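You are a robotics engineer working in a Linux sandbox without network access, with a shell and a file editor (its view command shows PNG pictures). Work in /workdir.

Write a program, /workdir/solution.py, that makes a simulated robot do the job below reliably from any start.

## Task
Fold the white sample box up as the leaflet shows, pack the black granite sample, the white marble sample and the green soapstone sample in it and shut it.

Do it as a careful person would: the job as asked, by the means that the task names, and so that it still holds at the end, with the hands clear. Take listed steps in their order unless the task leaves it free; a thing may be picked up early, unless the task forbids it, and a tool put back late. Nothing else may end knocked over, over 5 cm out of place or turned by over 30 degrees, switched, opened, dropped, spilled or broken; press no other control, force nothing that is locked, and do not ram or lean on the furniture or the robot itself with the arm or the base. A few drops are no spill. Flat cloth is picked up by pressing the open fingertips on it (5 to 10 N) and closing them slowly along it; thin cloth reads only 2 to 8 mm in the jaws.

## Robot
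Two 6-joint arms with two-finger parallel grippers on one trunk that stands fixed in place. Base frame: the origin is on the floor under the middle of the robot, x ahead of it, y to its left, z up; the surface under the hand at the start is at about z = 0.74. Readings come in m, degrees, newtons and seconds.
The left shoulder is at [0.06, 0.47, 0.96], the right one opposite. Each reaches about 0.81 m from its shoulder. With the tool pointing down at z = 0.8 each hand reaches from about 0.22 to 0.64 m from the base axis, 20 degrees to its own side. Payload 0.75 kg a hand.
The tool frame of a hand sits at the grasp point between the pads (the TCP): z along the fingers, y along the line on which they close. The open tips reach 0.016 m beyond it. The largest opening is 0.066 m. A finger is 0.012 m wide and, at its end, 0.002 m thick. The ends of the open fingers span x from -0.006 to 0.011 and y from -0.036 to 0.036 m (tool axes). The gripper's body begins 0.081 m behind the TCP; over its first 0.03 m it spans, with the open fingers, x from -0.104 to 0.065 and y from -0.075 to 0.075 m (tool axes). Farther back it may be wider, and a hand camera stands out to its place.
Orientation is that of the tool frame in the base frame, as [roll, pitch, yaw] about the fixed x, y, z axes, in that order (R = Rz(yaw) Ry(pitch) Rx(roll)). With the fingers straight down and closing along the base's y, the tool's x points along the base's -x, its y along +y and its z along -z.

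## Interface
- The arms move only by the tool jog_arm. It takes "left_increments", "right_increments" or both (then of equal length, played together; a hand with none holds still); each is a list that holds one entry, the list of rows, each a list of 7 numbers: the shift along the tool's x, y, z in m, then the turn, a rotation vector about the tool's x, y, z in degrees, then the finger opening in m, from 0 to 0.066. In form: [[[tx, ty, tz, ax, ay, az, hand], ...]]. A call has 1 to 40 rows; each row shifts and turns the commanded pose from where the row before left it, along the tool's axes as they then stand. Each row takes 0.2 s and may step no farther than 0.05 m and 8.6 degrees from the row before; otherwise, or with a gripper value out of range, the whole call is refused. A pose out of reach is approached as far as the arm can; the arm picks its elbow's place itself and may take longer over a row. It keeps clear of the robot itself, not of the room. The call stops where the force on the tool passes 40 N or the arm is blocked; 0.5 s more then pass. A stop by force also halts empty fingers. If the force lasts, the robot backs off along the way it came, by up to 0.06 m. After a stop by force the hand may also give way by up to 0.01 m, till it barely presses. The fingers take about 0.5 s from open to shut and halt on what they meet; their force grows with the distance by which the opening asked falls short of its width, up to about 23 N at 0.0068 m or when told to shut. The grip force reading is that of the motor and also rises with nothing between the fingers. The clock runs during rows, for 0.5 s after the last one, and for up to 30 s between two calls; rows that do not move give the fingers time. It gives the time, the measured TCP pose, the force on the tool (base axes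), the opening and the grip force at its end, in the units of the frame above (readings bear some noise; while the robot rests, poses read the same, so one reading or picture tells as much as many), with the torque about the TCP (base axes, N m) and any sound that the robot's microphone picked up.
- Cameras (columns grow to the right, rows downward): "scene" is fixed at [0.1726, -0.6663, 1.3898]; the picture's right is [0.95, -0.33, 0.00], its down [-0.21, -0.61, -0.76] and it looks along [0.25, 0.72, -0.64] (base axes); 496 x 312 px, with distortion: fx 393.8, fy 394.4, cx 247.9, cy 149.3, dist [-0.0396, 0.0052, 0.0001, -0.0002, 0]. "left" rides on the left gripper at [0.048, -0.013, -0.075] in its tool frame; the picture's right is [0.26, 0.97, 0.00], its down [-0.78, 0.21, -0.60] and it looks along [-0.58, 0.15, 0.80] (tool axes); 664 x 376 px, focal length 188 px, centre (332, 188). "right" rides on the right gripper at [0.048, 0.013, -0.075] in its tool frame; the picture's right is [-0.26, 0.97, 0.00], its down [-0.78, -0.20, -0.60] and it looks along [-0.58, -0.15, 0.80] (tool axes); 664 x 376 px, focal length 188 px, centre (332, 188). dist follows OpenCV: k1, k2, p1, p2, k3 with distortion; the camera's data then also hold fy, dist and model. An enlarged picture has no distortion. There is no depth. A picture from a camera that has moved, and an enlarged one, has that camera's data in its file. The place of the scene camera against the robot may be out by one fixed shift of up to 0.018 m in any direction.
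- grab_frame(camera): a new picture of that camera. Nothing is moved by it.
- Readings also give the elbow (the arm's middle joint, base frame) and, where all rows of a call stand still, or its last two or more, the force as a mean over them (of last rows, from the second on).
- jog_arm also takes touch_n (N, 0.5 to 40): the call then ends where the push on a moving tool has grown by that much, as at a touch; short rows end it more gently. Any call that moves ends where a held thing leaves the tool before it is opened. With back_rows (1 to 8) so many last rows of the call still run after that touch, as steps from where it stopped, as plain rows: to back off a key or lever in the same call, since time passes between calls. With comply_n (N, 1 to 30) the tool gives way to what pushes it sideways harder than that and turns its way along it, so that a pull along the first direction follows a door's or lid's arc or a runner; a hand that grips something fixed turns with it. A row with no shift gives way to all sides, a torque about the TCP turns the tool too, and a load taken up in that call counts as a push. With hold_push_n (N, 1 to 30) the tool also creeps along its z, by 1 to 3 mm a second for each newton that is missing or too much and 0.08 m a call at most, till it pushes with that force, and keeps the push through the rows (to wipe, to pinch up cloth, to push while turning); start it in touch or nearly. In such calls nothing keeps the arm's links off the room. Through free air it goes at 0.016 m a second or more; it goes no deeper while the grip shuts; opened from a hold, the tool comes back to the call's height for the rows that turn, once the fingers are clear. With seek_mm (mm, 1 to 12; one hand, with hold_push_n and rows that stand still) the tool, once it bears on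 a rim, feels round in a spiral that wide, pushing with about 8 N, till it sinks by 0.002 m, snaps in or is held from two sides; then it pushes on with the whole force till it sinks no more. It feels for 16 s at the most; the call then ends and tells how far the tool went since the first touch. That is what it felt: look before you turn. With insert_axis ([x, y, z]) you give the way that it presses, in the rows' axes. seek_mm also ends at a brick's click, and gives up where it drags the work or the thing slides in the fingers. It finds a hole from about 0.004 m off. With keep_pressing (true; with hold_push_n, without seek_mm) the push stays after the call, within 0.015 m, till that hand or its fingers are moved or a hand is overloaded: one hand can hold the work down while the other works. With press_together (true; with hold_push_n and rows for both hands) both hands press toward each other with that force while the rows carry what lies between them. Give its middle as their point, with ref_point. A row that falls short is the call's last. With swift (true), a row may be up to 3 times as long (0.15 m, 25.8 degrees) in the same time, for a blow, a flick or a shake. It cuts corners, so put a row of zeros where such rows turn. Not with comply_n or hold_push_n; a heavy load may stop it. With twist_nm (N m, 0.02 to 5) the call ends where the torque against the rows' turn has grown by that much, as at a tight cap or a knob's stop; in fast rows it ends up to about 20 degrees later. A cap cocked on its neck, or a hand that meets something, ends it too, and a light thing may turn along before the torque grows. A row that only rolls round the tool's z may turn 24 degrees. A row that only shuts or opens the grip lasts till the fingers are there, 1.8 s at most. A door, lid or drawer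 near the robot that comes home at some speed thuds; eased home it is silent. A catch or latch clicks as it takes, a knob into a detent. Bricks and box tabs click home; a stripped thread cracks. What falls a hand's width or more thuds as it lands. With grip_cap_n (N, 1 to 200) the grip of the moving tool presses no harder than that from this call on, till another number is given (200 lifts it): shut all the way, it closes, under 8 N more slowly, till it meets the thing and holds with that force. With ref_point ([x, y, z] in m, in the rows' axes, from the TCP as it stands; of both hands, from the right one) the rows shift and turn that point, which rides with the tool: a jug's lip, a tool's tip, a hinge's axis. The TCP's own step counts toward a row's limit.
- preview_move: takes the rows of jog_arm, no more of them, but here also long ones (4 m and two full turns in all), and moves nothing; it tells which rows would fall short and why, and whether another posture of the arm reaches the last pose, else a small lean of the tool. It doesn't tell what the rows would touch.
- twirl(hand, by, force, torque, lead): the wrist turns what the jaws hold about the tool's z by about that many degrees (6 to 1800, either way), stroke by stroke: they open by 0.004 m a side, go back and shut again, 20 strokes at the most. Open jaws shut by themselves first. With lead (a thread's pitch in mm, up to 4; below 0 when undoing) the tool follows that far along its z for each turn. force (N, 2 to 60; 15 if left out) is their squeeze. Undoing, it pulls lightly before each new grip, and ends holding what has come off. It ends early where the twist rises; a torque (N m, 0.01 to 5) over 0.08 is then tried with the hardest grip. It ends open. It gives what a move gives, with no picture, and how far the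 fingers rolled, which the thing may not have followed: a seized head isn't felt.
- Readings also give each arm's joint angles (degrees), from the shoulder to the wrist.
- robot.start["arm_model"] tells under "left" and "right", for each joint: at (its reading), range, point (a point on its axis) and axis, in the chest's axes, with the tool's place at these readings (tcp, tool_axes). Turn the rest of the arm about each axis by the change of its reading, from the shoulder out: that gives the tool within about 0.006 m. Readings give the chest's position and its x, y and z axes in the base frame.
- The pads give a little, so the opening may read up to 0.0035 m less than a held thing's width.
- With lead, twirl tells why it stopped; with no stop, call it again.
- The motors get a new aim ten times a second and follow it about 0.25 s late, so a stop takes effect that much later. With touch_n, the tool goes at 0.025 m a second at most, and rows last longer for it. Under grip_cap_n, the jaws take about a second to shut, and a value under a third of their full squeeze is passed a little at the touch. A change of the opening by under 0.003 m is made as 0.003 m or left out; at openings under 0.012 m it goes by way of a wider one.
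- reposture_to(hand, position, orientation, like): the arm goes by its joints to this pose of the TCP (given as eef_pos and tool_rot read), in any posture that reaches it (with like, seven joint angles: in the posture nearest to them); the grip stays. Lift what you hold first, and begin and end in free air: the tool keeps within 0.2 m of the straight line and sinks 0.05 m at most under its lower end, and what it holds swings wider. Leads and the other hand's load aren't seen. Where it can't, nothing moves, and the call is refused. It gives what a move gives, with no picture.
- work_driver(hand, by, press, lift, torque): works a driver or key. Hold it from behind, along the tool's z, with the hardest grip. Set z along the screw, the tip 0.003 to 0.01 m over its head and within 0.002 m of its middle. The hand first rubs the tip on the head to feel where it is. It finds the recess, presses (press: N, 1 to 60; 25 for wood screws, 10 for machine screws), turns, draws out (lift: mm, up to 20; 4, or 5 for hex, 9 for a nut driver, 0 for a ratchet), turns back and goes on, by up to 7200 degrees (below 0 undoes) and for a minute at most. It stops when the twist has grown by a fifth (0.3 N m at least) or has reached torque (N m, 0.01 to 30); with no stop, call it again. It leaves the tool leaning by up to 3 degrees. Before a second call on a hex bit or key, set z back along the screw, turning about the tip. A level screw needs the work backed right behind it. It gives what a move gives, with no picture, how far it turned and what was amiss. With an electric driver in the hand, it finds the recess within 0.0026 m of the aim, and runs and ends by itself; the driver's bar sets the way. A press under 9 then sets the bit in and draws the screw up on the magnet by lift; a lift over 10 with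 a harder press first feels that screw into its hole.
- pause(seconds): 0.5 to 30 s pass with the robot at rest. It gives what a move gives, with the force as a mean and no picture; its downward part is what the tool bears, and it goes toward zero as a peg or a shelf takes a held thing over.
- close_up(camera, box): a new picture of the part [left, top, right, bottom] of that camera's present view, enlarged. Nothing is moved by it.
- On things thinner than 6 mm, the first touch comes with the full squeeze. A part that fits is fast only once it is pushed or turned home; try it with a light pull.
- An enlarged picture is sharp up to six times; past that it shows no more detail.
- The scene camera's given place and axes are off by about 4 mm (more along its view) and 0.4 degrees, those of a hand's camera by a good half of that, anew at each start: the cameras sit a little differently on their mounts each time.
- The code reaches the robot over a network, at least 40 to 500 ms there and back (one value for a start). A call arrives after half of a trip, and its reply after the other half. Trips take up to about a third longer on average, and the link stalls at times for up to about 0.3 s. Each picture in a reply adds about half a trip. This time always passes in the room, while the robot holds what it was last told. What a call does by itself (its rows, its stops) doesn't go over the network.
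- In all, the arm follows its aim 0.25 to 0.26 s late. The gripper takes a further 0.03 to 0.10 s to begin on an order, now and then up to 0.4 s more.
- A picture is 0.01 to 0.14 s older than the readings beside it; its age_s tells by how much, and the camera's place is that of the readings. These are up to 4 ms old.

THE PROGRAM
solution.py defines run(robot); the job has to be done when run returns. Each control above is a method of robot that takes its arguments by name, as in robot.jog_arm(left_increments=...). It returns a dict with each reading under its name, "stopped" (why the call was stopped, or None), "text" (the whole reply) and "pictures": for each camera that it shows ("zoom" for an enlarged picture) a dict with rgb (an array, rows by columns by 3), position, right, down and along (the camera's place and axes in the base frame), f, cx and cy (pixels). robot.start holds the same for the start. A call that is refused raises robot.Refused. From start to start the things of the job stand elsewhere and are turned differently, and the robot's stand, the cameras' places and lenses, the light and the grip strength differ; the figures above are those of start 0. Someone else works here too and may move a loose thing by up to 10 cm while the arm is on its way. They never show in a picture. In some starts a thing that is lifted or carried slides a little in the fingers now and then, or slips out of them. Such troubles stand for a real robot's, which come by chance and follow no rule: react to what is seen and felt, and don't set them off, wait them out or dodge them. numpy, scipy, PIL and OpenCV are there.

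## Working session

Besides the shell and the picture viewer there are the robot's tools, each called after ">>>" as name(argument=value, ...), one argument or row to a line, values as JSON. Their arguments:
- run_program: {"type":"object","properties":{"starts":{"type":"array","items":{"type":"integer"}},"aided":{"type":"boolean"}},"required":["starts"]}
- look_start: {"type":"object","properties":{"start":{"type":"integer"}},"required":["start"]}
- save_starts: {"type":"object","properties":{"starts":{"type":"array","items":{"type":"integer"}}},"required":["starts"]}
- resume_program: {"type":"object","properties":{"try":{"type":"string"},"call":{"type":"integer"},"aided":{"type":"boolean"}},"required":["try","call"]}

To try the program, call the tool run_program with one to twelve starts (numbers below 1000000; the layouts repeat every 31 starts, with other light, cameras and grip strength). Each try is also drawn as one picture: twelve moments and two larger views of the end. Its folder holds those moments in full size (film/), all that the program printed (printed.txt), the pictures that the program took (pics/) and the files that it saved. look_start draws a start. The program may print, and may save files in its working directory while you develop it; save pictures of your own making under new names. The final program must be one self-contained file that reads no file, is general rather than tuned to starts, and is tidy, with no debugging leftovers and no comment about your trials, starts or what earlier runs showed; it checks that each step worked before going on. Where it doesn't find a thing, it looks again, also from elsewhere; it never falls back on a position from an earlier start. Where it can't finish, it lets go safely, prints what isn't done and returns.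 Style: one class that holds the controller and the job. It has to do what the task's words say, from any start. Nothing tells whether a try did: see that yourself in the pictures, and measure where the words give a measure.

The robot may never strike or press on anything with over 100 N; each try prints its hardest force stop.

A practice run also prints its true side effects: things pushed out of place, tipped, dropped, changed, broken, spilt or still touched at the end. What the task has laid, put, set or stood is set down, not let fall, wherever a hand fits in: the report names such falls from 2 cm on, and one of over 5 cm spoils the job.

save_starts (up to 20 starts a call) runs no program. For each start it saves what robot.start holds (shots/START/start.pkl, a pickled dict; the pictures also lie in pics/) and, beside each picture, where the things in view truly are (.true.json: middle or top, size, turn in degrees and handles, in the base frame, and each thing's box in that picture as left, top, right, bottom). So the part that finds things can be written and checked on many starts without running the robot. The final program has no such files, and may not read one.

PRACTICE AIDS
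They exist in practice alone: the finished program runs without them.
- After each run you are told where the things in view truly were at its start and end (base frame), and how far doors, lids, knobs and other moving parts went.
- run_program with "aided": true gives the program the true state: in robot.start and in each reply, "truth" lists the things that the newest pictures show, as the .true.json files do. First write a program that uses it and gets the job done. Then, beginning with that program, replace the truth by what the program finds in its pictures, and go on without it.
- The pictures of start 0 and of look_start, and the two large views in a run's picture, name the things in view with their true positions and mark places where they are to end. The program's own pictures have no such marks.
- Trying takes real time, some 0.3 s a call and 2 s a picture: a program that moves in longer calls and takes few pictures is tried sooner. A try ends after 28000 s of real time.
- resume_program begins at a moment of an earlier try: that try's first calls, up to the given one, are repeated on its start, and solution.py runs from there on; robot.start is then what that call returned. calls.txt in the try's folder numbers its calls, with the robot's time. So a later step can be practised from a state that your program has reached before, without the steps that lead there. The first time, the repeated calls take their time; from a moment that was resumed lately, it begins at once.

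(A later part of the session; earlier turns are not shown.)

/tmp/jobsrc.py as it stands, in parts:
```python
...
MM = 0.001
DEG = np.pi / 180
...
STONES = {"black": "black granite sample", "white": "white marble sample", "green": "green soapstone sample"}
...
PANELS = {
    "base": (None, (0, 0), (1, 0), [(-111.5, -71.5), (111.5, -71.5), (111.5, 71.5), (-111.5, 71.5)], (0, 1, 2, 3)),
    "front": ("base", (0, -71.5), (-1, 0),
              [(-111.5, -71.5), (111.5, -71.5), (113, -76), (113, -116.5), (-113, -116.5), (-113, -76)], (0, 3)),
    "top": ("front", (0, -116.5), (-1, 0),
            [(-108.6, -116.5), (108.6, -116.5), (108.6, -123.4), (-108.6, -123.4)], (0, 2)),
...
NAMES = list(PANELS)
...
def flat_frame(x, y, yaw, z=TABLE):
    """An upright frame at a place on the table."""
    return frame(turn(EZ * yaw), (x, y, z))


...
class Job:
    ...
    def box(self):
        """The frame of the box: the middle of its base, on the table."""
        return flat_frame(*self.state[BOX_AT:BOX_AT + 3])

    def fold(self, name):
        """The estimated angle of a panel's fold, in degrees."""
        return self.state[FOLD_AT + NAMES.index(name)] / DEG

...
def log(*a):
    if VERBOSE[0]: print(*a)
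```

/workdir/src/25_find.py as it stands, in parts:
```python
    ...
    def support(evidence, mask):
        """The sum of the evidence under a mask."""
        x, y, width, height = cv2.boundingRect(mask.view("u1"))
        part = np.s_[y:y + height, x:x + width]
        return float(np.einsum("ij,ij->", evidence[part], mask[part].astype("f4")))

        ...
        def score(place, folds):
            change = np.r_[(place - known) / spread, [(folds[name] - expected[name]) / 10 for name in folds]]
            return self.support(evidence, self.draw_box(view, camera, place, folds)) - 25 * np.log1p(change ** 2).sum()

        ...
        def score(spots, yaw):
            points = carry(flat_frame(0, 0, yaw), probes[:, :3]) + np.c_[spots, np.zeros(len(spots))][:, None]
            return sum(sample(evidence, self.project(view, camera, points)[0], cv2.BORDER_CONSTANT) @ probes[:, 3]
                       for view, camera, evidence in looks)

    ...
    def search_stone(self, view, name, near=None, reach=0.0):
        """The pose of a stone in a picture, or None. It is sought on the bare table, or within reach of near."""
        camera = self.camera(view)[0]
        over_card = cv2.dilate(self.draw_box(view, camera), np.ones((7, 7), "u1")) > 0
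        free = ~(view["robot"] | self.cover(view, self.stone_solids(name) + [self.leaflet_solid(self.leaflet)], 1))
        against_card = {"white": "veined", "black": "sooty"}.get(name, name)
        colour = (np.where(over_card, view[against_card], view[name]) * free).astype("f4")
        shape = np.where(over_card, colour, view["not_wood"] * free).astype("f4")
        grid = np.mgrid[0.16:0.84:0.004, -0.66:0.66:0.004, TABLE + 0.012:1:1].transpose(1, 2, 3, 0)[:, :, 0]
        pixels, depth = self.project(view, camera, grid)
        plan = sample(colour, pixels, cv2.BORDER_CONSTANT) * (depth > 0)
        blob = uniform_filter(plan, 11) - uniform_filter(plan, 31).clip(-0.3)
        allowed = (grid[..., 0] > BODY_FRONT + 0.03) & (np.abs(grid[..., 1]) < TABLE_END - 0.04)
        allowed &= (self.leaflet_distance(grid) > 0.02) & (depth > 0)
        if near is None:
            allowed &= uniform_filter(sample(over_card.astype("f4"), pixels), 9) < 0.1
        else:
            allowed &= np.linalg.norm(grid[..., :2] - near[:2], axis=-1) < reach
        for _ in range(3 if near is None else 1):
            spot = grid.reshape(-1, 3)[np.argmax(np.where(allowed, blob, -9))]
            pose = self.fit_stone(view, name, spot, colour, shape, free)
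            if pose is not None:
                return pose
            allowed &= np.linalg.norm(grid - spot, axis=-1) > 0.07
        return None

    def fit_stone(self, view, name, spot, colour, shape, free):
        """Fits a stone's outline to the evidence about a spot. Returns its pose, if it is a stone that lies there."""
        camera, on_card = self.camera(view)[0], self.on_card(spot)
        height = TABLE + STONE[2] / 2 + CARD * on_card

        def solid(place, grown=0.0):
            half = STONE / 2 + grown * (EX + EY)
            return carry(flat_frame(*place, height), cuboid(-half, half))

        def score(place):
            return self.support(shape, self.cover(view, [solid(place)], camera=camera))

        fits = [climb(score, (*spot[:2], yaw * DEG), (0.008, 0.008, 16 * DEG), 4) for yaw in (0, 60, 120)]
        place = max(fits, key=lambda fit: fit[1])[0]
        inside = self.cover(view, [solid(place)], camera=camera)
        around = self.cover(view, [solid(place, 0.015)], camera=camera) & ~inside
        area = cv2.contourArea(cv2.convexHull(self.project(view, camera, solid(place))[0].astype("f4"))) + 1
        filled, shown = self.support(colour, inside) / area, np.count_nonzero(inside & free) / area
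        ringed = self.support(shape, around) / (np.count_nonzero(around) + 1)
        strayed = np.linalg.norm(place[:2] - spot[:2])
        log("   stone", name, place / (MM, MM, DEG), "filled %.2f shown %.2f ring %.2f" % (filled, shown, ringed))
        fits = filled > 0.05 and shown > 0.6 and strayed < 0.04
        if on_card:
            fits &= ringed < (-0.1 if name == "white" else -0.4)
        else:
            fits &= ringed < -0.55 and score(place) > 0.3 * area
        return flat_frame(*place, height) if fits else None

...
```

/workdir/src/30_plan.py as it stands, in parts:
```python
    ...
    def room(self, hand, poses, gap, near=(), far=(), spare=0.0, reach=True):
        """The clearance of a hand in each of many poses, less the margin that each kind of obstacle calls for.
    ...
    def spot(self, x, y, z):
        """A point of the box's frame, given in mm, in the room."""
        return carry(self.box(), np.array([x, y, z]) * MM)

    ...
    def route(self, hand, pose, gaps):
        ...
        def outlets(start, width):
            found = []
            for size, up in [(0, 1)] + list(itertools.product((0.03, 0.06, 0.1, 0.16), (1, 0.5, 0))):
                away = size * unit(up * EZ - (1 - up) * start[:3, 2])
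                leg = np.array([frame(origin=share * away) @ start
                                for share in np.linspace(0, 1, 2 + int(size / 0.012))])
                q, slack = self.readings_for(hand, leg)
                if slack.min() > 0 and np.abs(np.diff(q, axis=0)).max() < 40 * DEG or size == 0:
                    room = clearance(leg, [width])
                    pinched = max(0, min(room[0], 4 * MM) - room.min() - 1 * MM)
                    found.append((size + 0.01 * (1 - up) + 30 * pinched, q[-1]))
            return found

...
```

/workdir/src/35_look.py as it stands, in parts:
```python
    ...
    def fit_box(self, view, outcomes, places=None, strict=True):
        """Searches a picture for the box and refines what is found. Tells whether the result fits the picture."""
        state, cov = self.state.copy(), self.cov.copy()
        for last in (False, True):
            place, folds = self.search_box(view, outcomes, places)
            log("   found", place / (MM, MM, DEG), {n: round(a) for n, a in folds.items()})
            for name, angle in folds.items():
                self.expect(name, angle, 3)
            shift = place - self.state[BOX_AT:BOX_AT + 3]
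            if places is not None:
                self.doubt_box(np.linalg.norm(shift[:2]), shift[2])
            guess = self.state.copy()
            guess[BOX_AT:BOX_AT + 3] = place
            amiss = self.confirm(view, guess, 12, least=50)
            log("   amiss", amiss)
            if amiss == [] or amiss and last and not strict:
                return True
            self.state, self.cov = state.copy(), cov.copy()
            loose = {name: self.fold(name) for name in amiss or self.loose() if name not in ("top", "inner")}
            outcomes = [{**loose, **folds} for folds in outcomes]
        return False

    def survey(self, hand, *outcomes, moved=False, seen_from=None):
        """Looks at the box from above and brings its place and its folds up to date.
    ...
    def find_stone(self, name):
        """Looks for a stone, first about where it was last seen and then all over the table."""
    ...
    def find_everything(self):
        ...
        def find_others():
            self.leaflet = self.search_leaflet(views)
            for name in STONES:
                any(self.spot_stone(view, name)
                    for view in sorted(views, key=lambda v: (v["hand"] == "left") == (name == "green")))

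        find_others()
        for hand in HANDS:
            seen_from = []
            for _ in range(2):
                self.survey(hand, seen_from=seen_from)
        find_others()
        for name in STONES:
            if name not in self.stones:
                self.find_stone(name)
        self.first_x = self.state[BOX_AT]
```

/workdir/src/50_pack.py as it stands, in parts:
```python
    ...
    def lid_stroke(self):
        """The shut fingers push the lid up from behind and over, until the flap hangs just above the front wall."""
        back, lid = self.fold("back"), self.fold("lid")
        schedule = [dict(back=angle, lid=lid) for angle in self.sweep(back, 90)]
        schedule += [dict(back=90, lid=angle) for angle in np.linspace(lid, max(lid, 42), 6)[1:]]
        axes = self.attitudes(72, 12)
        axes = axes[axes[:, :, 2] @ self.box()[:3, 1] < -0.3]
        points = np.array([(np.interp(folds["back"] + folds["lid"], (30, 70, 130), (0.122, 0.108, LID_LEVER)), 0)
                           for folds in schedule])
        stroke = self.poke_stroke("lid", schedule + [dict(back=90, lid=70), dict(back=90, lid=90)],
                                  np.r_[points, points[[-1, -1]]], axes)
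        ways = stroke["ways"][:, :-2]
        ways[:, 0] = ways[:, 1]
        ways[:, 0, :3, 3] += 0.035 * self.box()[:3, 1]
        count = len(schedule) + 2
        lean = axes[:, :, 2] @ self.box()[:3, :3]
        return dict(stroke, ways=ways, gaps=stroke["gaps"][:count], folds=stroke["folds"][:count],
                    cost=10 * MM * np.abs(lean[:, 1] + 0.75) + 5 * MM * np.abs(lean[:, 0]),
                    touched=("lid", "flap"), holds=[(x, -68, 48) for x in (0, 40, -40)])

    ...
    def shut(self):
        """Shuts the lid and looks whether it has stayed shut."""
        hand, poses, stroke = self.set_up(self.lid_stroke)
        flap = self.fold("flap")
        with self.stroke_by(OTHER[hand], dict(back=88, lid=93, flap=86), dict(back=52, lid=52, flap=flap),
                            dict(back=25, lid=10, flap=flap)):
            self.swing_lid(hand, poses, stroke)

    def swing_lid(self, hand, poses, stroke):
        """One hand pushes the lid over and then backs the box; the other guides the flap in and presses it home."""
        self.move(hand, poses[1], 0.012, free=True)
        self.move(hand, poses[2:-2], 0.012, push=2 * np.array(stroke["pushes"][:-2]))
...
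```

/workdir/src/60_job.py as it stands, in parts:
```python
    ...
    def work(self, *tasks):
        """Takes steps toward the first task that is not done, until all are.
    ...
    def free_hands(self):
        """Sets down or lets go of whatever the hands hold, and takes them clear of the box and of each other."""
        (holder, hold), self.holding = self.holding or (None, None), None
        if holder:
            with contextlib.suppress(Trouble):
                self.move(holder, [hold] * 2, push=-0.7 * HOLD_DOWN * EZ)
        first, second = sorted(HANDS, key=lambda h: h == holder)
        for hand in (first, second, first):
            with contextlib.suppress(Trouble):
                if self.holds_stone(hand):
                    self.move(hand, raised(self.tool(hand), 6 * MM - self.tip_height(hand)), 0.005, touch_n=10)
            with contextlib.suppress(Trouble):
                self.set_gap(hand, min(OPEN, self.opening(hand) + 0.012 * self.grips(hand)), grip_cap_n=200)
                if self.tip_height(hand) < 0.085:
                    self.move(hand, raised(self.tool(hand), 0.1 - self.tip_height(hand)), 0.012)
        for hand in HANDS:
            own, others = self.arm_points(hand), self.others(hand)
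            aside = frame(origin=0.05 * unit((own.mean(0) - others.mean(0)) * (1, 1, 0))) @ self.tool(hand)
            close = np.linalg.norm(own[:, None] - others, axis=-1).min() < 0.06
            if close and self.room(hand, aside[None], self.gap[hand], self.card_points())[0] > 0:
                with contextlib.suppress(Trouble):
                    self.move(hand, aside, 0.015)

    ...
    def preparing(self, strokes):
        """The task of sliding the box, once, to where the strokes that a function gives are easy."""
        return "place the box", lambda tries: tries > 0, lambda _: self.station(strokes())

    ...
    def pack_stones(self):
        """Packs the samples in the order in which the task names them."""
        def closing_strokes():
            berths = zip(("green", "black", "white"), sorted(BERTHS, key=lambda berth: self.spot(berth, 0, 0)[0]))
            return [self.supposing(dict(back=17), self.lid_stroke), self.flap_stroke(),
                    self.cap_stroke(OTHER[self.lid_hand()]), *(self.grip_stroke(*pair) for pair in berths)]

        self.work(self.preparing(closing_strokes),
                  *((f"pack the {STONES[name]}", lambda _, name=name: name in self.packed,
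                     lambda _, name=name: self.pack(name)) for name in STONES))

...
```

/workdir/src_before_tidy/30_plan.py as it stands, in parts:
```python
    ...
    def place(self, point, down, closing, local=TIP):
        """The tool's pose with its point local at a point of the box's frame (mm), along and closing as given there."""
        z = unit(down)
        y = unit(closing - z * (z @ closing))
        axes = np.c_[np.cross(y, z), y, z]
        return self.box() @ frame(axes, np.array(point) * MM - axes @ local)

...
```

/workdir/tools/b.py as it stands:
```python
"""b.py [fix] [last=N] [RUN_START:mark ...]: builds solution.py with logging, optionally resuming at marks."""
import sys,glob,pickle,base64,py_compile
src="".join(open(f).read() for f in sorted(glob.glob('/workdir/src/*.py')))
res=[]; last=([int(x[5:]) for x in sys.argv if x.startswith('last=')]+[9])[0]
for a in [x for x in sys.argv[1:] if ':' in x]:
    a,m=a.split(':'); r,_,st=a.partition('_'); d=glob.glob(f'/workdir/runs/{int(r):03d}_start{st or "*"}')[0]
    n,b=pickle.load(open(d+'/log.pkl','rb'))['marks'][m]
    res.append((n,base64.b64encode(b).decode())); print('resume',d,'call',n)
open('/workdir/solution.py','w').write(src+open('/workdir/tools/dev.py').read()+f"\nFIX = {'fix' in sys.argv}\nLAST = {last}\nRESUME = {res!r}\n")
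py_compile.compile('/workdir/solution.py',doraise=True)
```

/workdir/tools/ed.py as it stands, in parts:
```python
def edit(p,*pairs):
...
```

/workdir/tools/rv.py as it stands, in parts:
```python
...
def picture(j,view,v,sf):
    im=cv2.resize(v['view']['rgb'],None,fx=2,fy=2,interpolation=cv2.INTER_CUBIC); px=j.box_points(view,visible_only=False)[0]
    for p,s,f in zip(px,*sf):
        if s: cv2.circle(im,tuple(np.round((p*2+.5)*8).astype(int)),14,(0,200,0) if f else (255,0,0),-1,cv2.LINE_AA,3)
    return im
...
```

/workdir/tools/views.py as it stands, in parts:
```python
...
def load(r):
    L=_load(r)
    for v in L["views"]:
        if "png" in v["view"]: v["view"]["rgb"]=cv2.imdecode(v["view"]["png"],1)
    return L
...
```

```bash
cd /workdir; cat tools/ed.py; cat tools/stoneeval.py | head -70; sed -n '/def prepare/,/return view/p' src/20_see.py; sed -n '/def expect/,/^$/p;/def doubt/,/^$/p' src/20_see.py
```

```text
def edit(p,*pairs):
    p='/workdir/'+p; s=open(p).read()
    for a,b in pairs:
        if isinstance(a,tuple):
            i=s.index(a[0]); j=s.index(a[1],i) if a[1] else len(s); s=s[:i]+b+s[j:]
        else:
            assert a in s,(p,a); s=s.replace(a,b)
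    open(p,'w').write(s)
import sys; sys.path.insert(0,'/workdir/tools')
from rv import *
import os
part=int(sys.argv[1])
runs=[d.split('/')[-1].replace('_start','_').lstrip('0') for d in sorted(glob.glob('/workdir/runs/05[2-9]_start*')+glob.glob('/workdir/runs/06[0-9]_start*')) if os.path.exists(d+'/log.pkl')][part::2]
out=[]
for r in runs:
    L=load(r)
    if 'arm_model' not in L['start'] or L['start']['t']>1: continue
    for k,v in enumerate(L['views']):
        if not v.get("tstones") or (k>8 and k%4): continue
        j,view,v=job_at(r,k)
        if k<2: w=L['views'][min(6,len(L['views'])-1)]; j.state=w['state'].copy(); j.leaflet=w['leaflet']
        elif k+1<len(L['views']): j.state=L['views'][k+1]['state'].copy()
        if j.leaflet is None or j.fold('back')>5 or 35e-3<view['gap']<53e-3: continue
        cam=j.camera(view)[0]
        T={n:t or L['views'][7]['tstones'][n] for n,t in v['tstones'].items()}
        if not all(T.values()): continue
        j.stones={n:flat_frame(*t['centre'][:2],t['yaw']*DEG+np.pi/2,t['centre'][2]) for n,t in T.items()}
        for n,t in T.items():
            P=j.stones[n]; c=carry(P,cuboid(-STONE/2,STONE/2)); m=j.cover(view,[c],camera=cam); px,d=j.project(view,cam,c)
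            vis=(m&~view['robot']).sum()/(cv2.contourArea(cv2.convexHull(px.astype('f4')))+1) if d.min()>0 else 0
            p=j.search_stone(view,n)
            out.append((r,k,n,vis,None if p is None else np.linalg.norm(p[:2,3]-P[:2,3])/MM,None if p is None else (np.arctan2(p[1,0],p[0,0])/DEG-t['yaw'])%180-90,j.on_card(P[:3,3]),j.debug))
pickle.dump(out,open(f'/tmp/se{part}.pkl','wb'))
    def prepare(self, hand, picture):
        """A picture with the channels that the searches use. Those that tell a material run from -1 to 1."""
        rgb, warmth, greenness = self.tints(picture)
        value, blue, grey = rgb.max(2), rgb[..., 2], rgb.mean(2)
        cool = np.clip((self.wood[hand][0] - 0.2 - warmth) / 0.08, -1, 1)
        green = np.minimum(cool, (greenness - self.wood[hand][1]) / 0.03)
        plain = np.clip((self.wood[hand][1] + 0.03 - greenness) / 0.03, -1, 1)
        not_wood = np.maximum(cool, (0.42 - value) / 0.06).clip(-1, 1)
        groove = 1 - blue / cv2.morphologyEx(blue, cv2.MORPH_CLOSE, np.ones((9, 9), "u1"))
        lit = np.clip((cv2.morphologyEx(value, cv2.MORPH_CLOSE, np.ones((7, 7), "u1")) - 0.28) / 0.1, 0, 1)
        veins = cv2.blur(np.abs(grey / cv2.medianBlur(grey, 5) - 1).clip(0, 0.05), (5, 5))
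        view = dict(hand=hand, joints=self.joints[hand].copy(), gap=self.opening(hand),
                    focal=picture["f"], centre=np.array([picture["cx"], picture["cy"]]) - 0.5,
                    blue=blue, grey=grey, warmth=warmth, not_wood=not_wood,
                    dark=cv2.dilate(1 - lit, np.ones((7, 7), "u1")) > 0.9,
                    card=np.minimum.reduce([cool, np.where(value < 0.7, plain, 1),
                                            (0.22 - groove) / 0.06]).clip(-1, 1) * lit,
                    black=np.minimum.reduce([not_wood, plain, (0.8 - value) / 0.08]).clip(-1, 1),
                    green=green.clip(-1, 1),
                    white=np.minimum.reduce([cool, plain, (value - 0.7) / 0.08]).clip(-1, 1),
                    sooty=np.minimum(plain, (0.45 - value) / 0.08).clip(-1, 1),
                    veined=np.minimum(cool, 2 * veins / np.median(veins[value > 0.6]) - 4.5).clip(-0.5, 1))
        robot = self.cover(view, self.robot_solids(), 6) & (value < 0.62) & (cool > -1)
        view["robot"] = cv2.dilate(robot.view("u1"), np.ones((5, 5), "u1")) > 0
        return view
    def doubt(self, index, spread, value=None):
        """Forgets what is known of one estimated quantity."""
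        self.cov[index], self.cov[:, index] = 0, 0
        self.cov[index, index] = spread ** 2
        if value is not None:
            self.state[index] = value

    def doubt_box(self, shift, yaw):
        """Allows that the box has shifted and turned by about so much."""
        for k, spread in enumerate((shift, shift, yaw)):
            self.cov[BOX_AT + k, BOX_AT + k] += spread ** 2

    def expect(self, name, angle, spread):
        """Sets the estimate of a fold, in degrees."""
        self.doubt(FOLD_AT + NAMES.index(name), spread * DEG, angle * DEG)
```

```bash
cd /workdir; sed -i 's/,j.debug))/))/; s#/tmp/se{part}.pkl#/tmp/se{sys.argv[2]}{part}.pkl#' tools/stoneeval.py; sed -i 's/if k<2: w=/if len(L["views"])<8: continue\n        if k<2: w=/' tools/stoneeval.py; python3 tools/b.py >/dev/null; nproc; (time (python3 tools/stoneeval.py 0 old & python3 tools/stoneeval.py 1 old & wait)) 2>&1 | tail -8
```

```text
2

real	5m53.132s
user	11m12.769s
sys	0m2.957s
```

```bash
cd /workdir; cp -r src src_v61; python3 - <<'E'
import sys; sys.path.insert(0,'tools')
from ed import edit
edit('src/25_find.py',
('''        shape = np.where(over_card, colour, view["not_wood"] * free).astype("f4")
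''','''        shape = np.where(over_card, colour, view["not_wood"] * free).astype("f4")
        clutter = (shape + np.where(over_card, 0.1 if name == "white" else 0.4, 0.55) * free).astype("f4")
'''),
('pose = self.fit_stone(view, name, spot, colour, shape, free)','pose = self.fit_stone(view, name, spot, colour, shape, clutter, free)'),
('''    def fit_stone(self, view, name, spot, colour, shape, free):
        """Fits a stone's outline to the evidence about a spot. Returns its pose, if it is a stone that lies there."""
''','''    def fit_stone(self, view, name, spot, colour, shape, clutter, free):
        """Fits a stone's outline to the evidence about a spot. Returns its pose, if it is a stone that lies there.

        colour speaks for its material, shape for any thing, and clutter against bare table or card all round it.
        """
'''),
(('        ringed = self.support(shape, around)','        return flat_frame(*place, height) if fits'),
'''        alone = self.support(clutter, around) < 0 and np.count_nonzero(around & free) > 0.6 * np.count_nonzero(around)
        strayed = np.linalg.norm(place[:2] - spot[:2])
        log("   stone", name, place / (MM, MM, DEG), "filled %.2f shown %.2f" % (filled, shown), alone)
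        fits = filled > 0.05 and shown > 0.6 and alone and strayed < 0.04 and (on_card or score(place) > 0.3 * area)
'''))
edit('src/35_look.py',
('''            if name not in self.stones:
                self.find_stone(name)
''','''            with contextlib.suppress(Trouble):
                if name not in self.stones:
                    self.find_stone(name)
'''),
('''            loose = {name: self.fold(name) for name in amiss or self.loose() if name not in ("top", "inner")}
''','''            suspects = {*(amiss or NAMES), *("back" for name in amiss or () if PANELS[name][0] == "lid")}
            loose = {name: angle for name, angle in self.loose().items() if name in suspects - {"top", "inner"}}
'''),
('''        """Searches a picture for the box and refines what is found. Tells whether the result fits the picture."""
        state, cov = self.state.copy(), self.cov.copy()
''','''        """Searches a picture for the box and refines what is found. Tells whether the result fits the picture.

        A strict fit has to explain every panel, and may not turn one by much that no stroke has worked on.
        """
        state, cov = self.state.copy(), self.cov.copy()
        untouched = {name: angle for name, angle in self.loose().items() if name not in outcomes[0]}
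'''),
('''            if amiss == [] or amiss and last and not strict:
''','''            surprising = strict and any(abs(self.fold(name) - angle) > 20 for name, angle in untouched.items())
            if amiss == [] and not surprising or amiss and last and not strict:
'''))
edit('src/60_job.py',
('''        self.work(self.preparing(closing_strokes),
''','''        for name in STONES:
            if name not in self.stones:
                self.find_stone(name)
        self.work(self.preparing(closing_strokes),
'''))
edit('src/50_pack.py',
('ways[:, 0, :3, 3] += 0.035 * self.box()[:3, 1]','ways[:, 0, :3, 3] += np.interp(back, (12, 25), (0.05, 0.035)) * self.box()[:3, 1]'),
('''            self.swing_lid(hand, poses, stroke)

''','''            self.swing_lid(hand, poses, stroke)
        if self.fold("back") < 70:
            self.survey(hand, dict(back=self.fold("back"), lid=self.fold("lid"), flap=min(flap, 57)))

'''))
edit('src/30_plan.py',('min(room[0], 4 * MM) - room.min()','min(room[0], 10 * MM) - room.min()'))
E
python3 tools/b.py >/dev/null;  (time (python3 tools/stoneeval.py 0 new & python3 tools/stoneeval.py 1 new & wait)) 2>&1 | tail -4
cat > tools/stonecmp.py <<'E'
import pickle,numpy as np
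for tag in ('old','new'):
    o=sum((pickle.load(open(f'/tmp/se{tag}{p}.pkl','rb')) for p in (0,1)),[])
    for n in ('black','white','green'):
        a=[x for x in o if x[2]==n]; v=[x for x in a if x[3]>0.95 and not x[6]]
        print(tag,n,'visible',len(v),'found',sum(x[4] is not None and x[4]<12 for x in v),'all found',sum(x[4] is not None and x[4]<12 for x in a),'false',[(x[0],x[1],round(x[4]),round(x[3],2)) for x in a if x[4] is not None and x[4]>=12])
E
python3 tools/stonecmp.py
```

```text
real	5m36.797s
user	10m46.984s
sys	0m2.391s
old black visible 122 found 108 all found 149 false [('53_3', 48, 497, 0), ('57_12', 52, 397, np.float64(1.08)), ('57_28', 44, 12, np.float64(1.07)), ('61_86', 40, 20, np.float64(1.08)), ('61_91', 40, 18, np.float64(1.09)), ('52_3', 20, 12, np.float64(1.01)), ('52_7', 32, 184, np.float64(0.0)), ('57_21', 64, 16, np.float64(1.03)), ('61_64', 2, 12, np.float64(1.05))]
old white visible 163 found 145 all found 186 false [('53_10', 48, 13, np.float64(1.01)), ('53_3', 20, 16, np.float64(1.06)), ('56_17', 44, 17, np.float64(1.09)), ('52_3', 20, 18, np.float64(1.09)), ('56_16', 36, 13, np.float64(0.94)), ('57_27', 44, 16, np.float64(1.08))]
old green visible 87 found 81 all found 112 false [('57_28', 52, 350, np.float64(0.02))]
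new black visible 122 found 108 all found 148 false [('52_1', 28, 195, np.float64(0.0)), ('53_3', 48, 497, 0), ('56_13', 52, 165, np.float64(0.65)), ('57_12', 52, 397, np.float64(1.08)), ('57_25', 52, 274, np.float64(0.0)), ('57_28', 44, 12, np.float64(1.07)), ('61_86', 40, 20, np.float64(1.08)), ('61_91', 40, 18, np.float64(1.09)), ('52_3', 20, 12, np.float64(1.01)), ('52_7', 32, 184, np.float64(0.0)), ('56_6', 12, 209, np.float64(0.0)), ('57_17', 36, 260, np.float64(0.0)), ('57_21', 64, 16, np.float64(1.03)), ('61_64', 2, 12, np.float64(1.05))]
new white visible 163 found 146 all found 188 false [('53_10', 48, 13, np.float64(1.01)), ('53_3', 7, 378, 0), ('53_3', 20, 16, np.float64(1.06)), ('56_17', 44, 17, np.float64(1.09)), ('57_19', 36, 361, np.float64(0.0)), ('61_65', 7, 372, 0), ('52_3', 7, 382, 0), ('52_3', 20, 18, np.float64(1.09)), ('52_3', 28, 167, np.float64(0.0)), ('52_7', 12, 123, np.float64(0.0)), ('53_20', 24, 331, np.float64(0.04)), ('56_16', 36, 13, np.float64(0.94)), ('57_17', 36, 583, np.float64(0.0)), ('57_21', 36, 592, np.float64(0.0)), ('57_21', 44, 261, np.float64(0.0)), ('57_27', 44, 16, np.float64(1.08))]
new green visible 87 found 81 all found 112 false [('57_28', 52, 350, np.float64(0.02))]
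```

```bash
cd /workdir; cp src_v61/25_find.py src/25_find.py; python3 - <<'E'
import sys; sys.path.insert(0,'tools')
from ed import edit
edit('src/25_find.py',
('fits &= ringed < -0.55 and score(place) > 0.3 * area','fits &= ringed < (-0.35 if filled > 0.8 else -0.55) and score(place) > 0.3 * area'))
E
python3 tools/b.py >/dev/null;  (time (python3 tools/stoneeval.py 0 new & python3 tools/stoneeval.py 1 new & wait)) 2>&1 | tail -4; python3 tools/stonecmp.py | grep new | sed 's/np.float64//g'
```

```text
real	5m14.309s
user	10m3.688s
sys	0m2.183s
new black visible 122 found 108 all found 149 false [('53_3', 48, 497, 0), ('57_12', 52, 397, (1.08)), ('57_28', 44, 12, (1.07)), ('61_86', 40, 20, (1.08)), ('61_91', 40, 18, (1.09)), ('52_3', 20, 12, (1.01)), ('52_7', 32, 184, (0.0)), ('57_21', 64, 16, (1.03)), ('61_64', 2, 12, (1.05))]
new white visible 163 found 146 all found 187 false [('53_10', 48, 13, (1.01)), ('53_3', 20, 16, (1.06)), ('56_17', 44, 17, (1.09)), ('52_3', 20, 18, (1.09)), ('56_16', 36, 13, (0.94)), ('57_21', 44, 261, (0.0)), ('57_27', 44, 16, (1.08))]
new green visible 87 found 81 all found 112 false [('57_28', 52, 350, (0.02))]
```

```bash
cd /workdir; python3 tools/b.py; (python3 tools/fake.py 3 2>&1 | tail -2 & python3 tools/fake.py 8 2>&1 | tail -2 & wait)
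```

```text
The box is folded, packed and shut.
3 cpu 110 t 1023 moves 5 drags 4 tight [-2.2, 1.9, 0.7, 0.9, 1.5]
The box is folded, packed and shut.
8 cpu 128 t 1039 moves 6 drags 0 tight [1.8, 0.5, -3.9, 0.2, -5.0]
```

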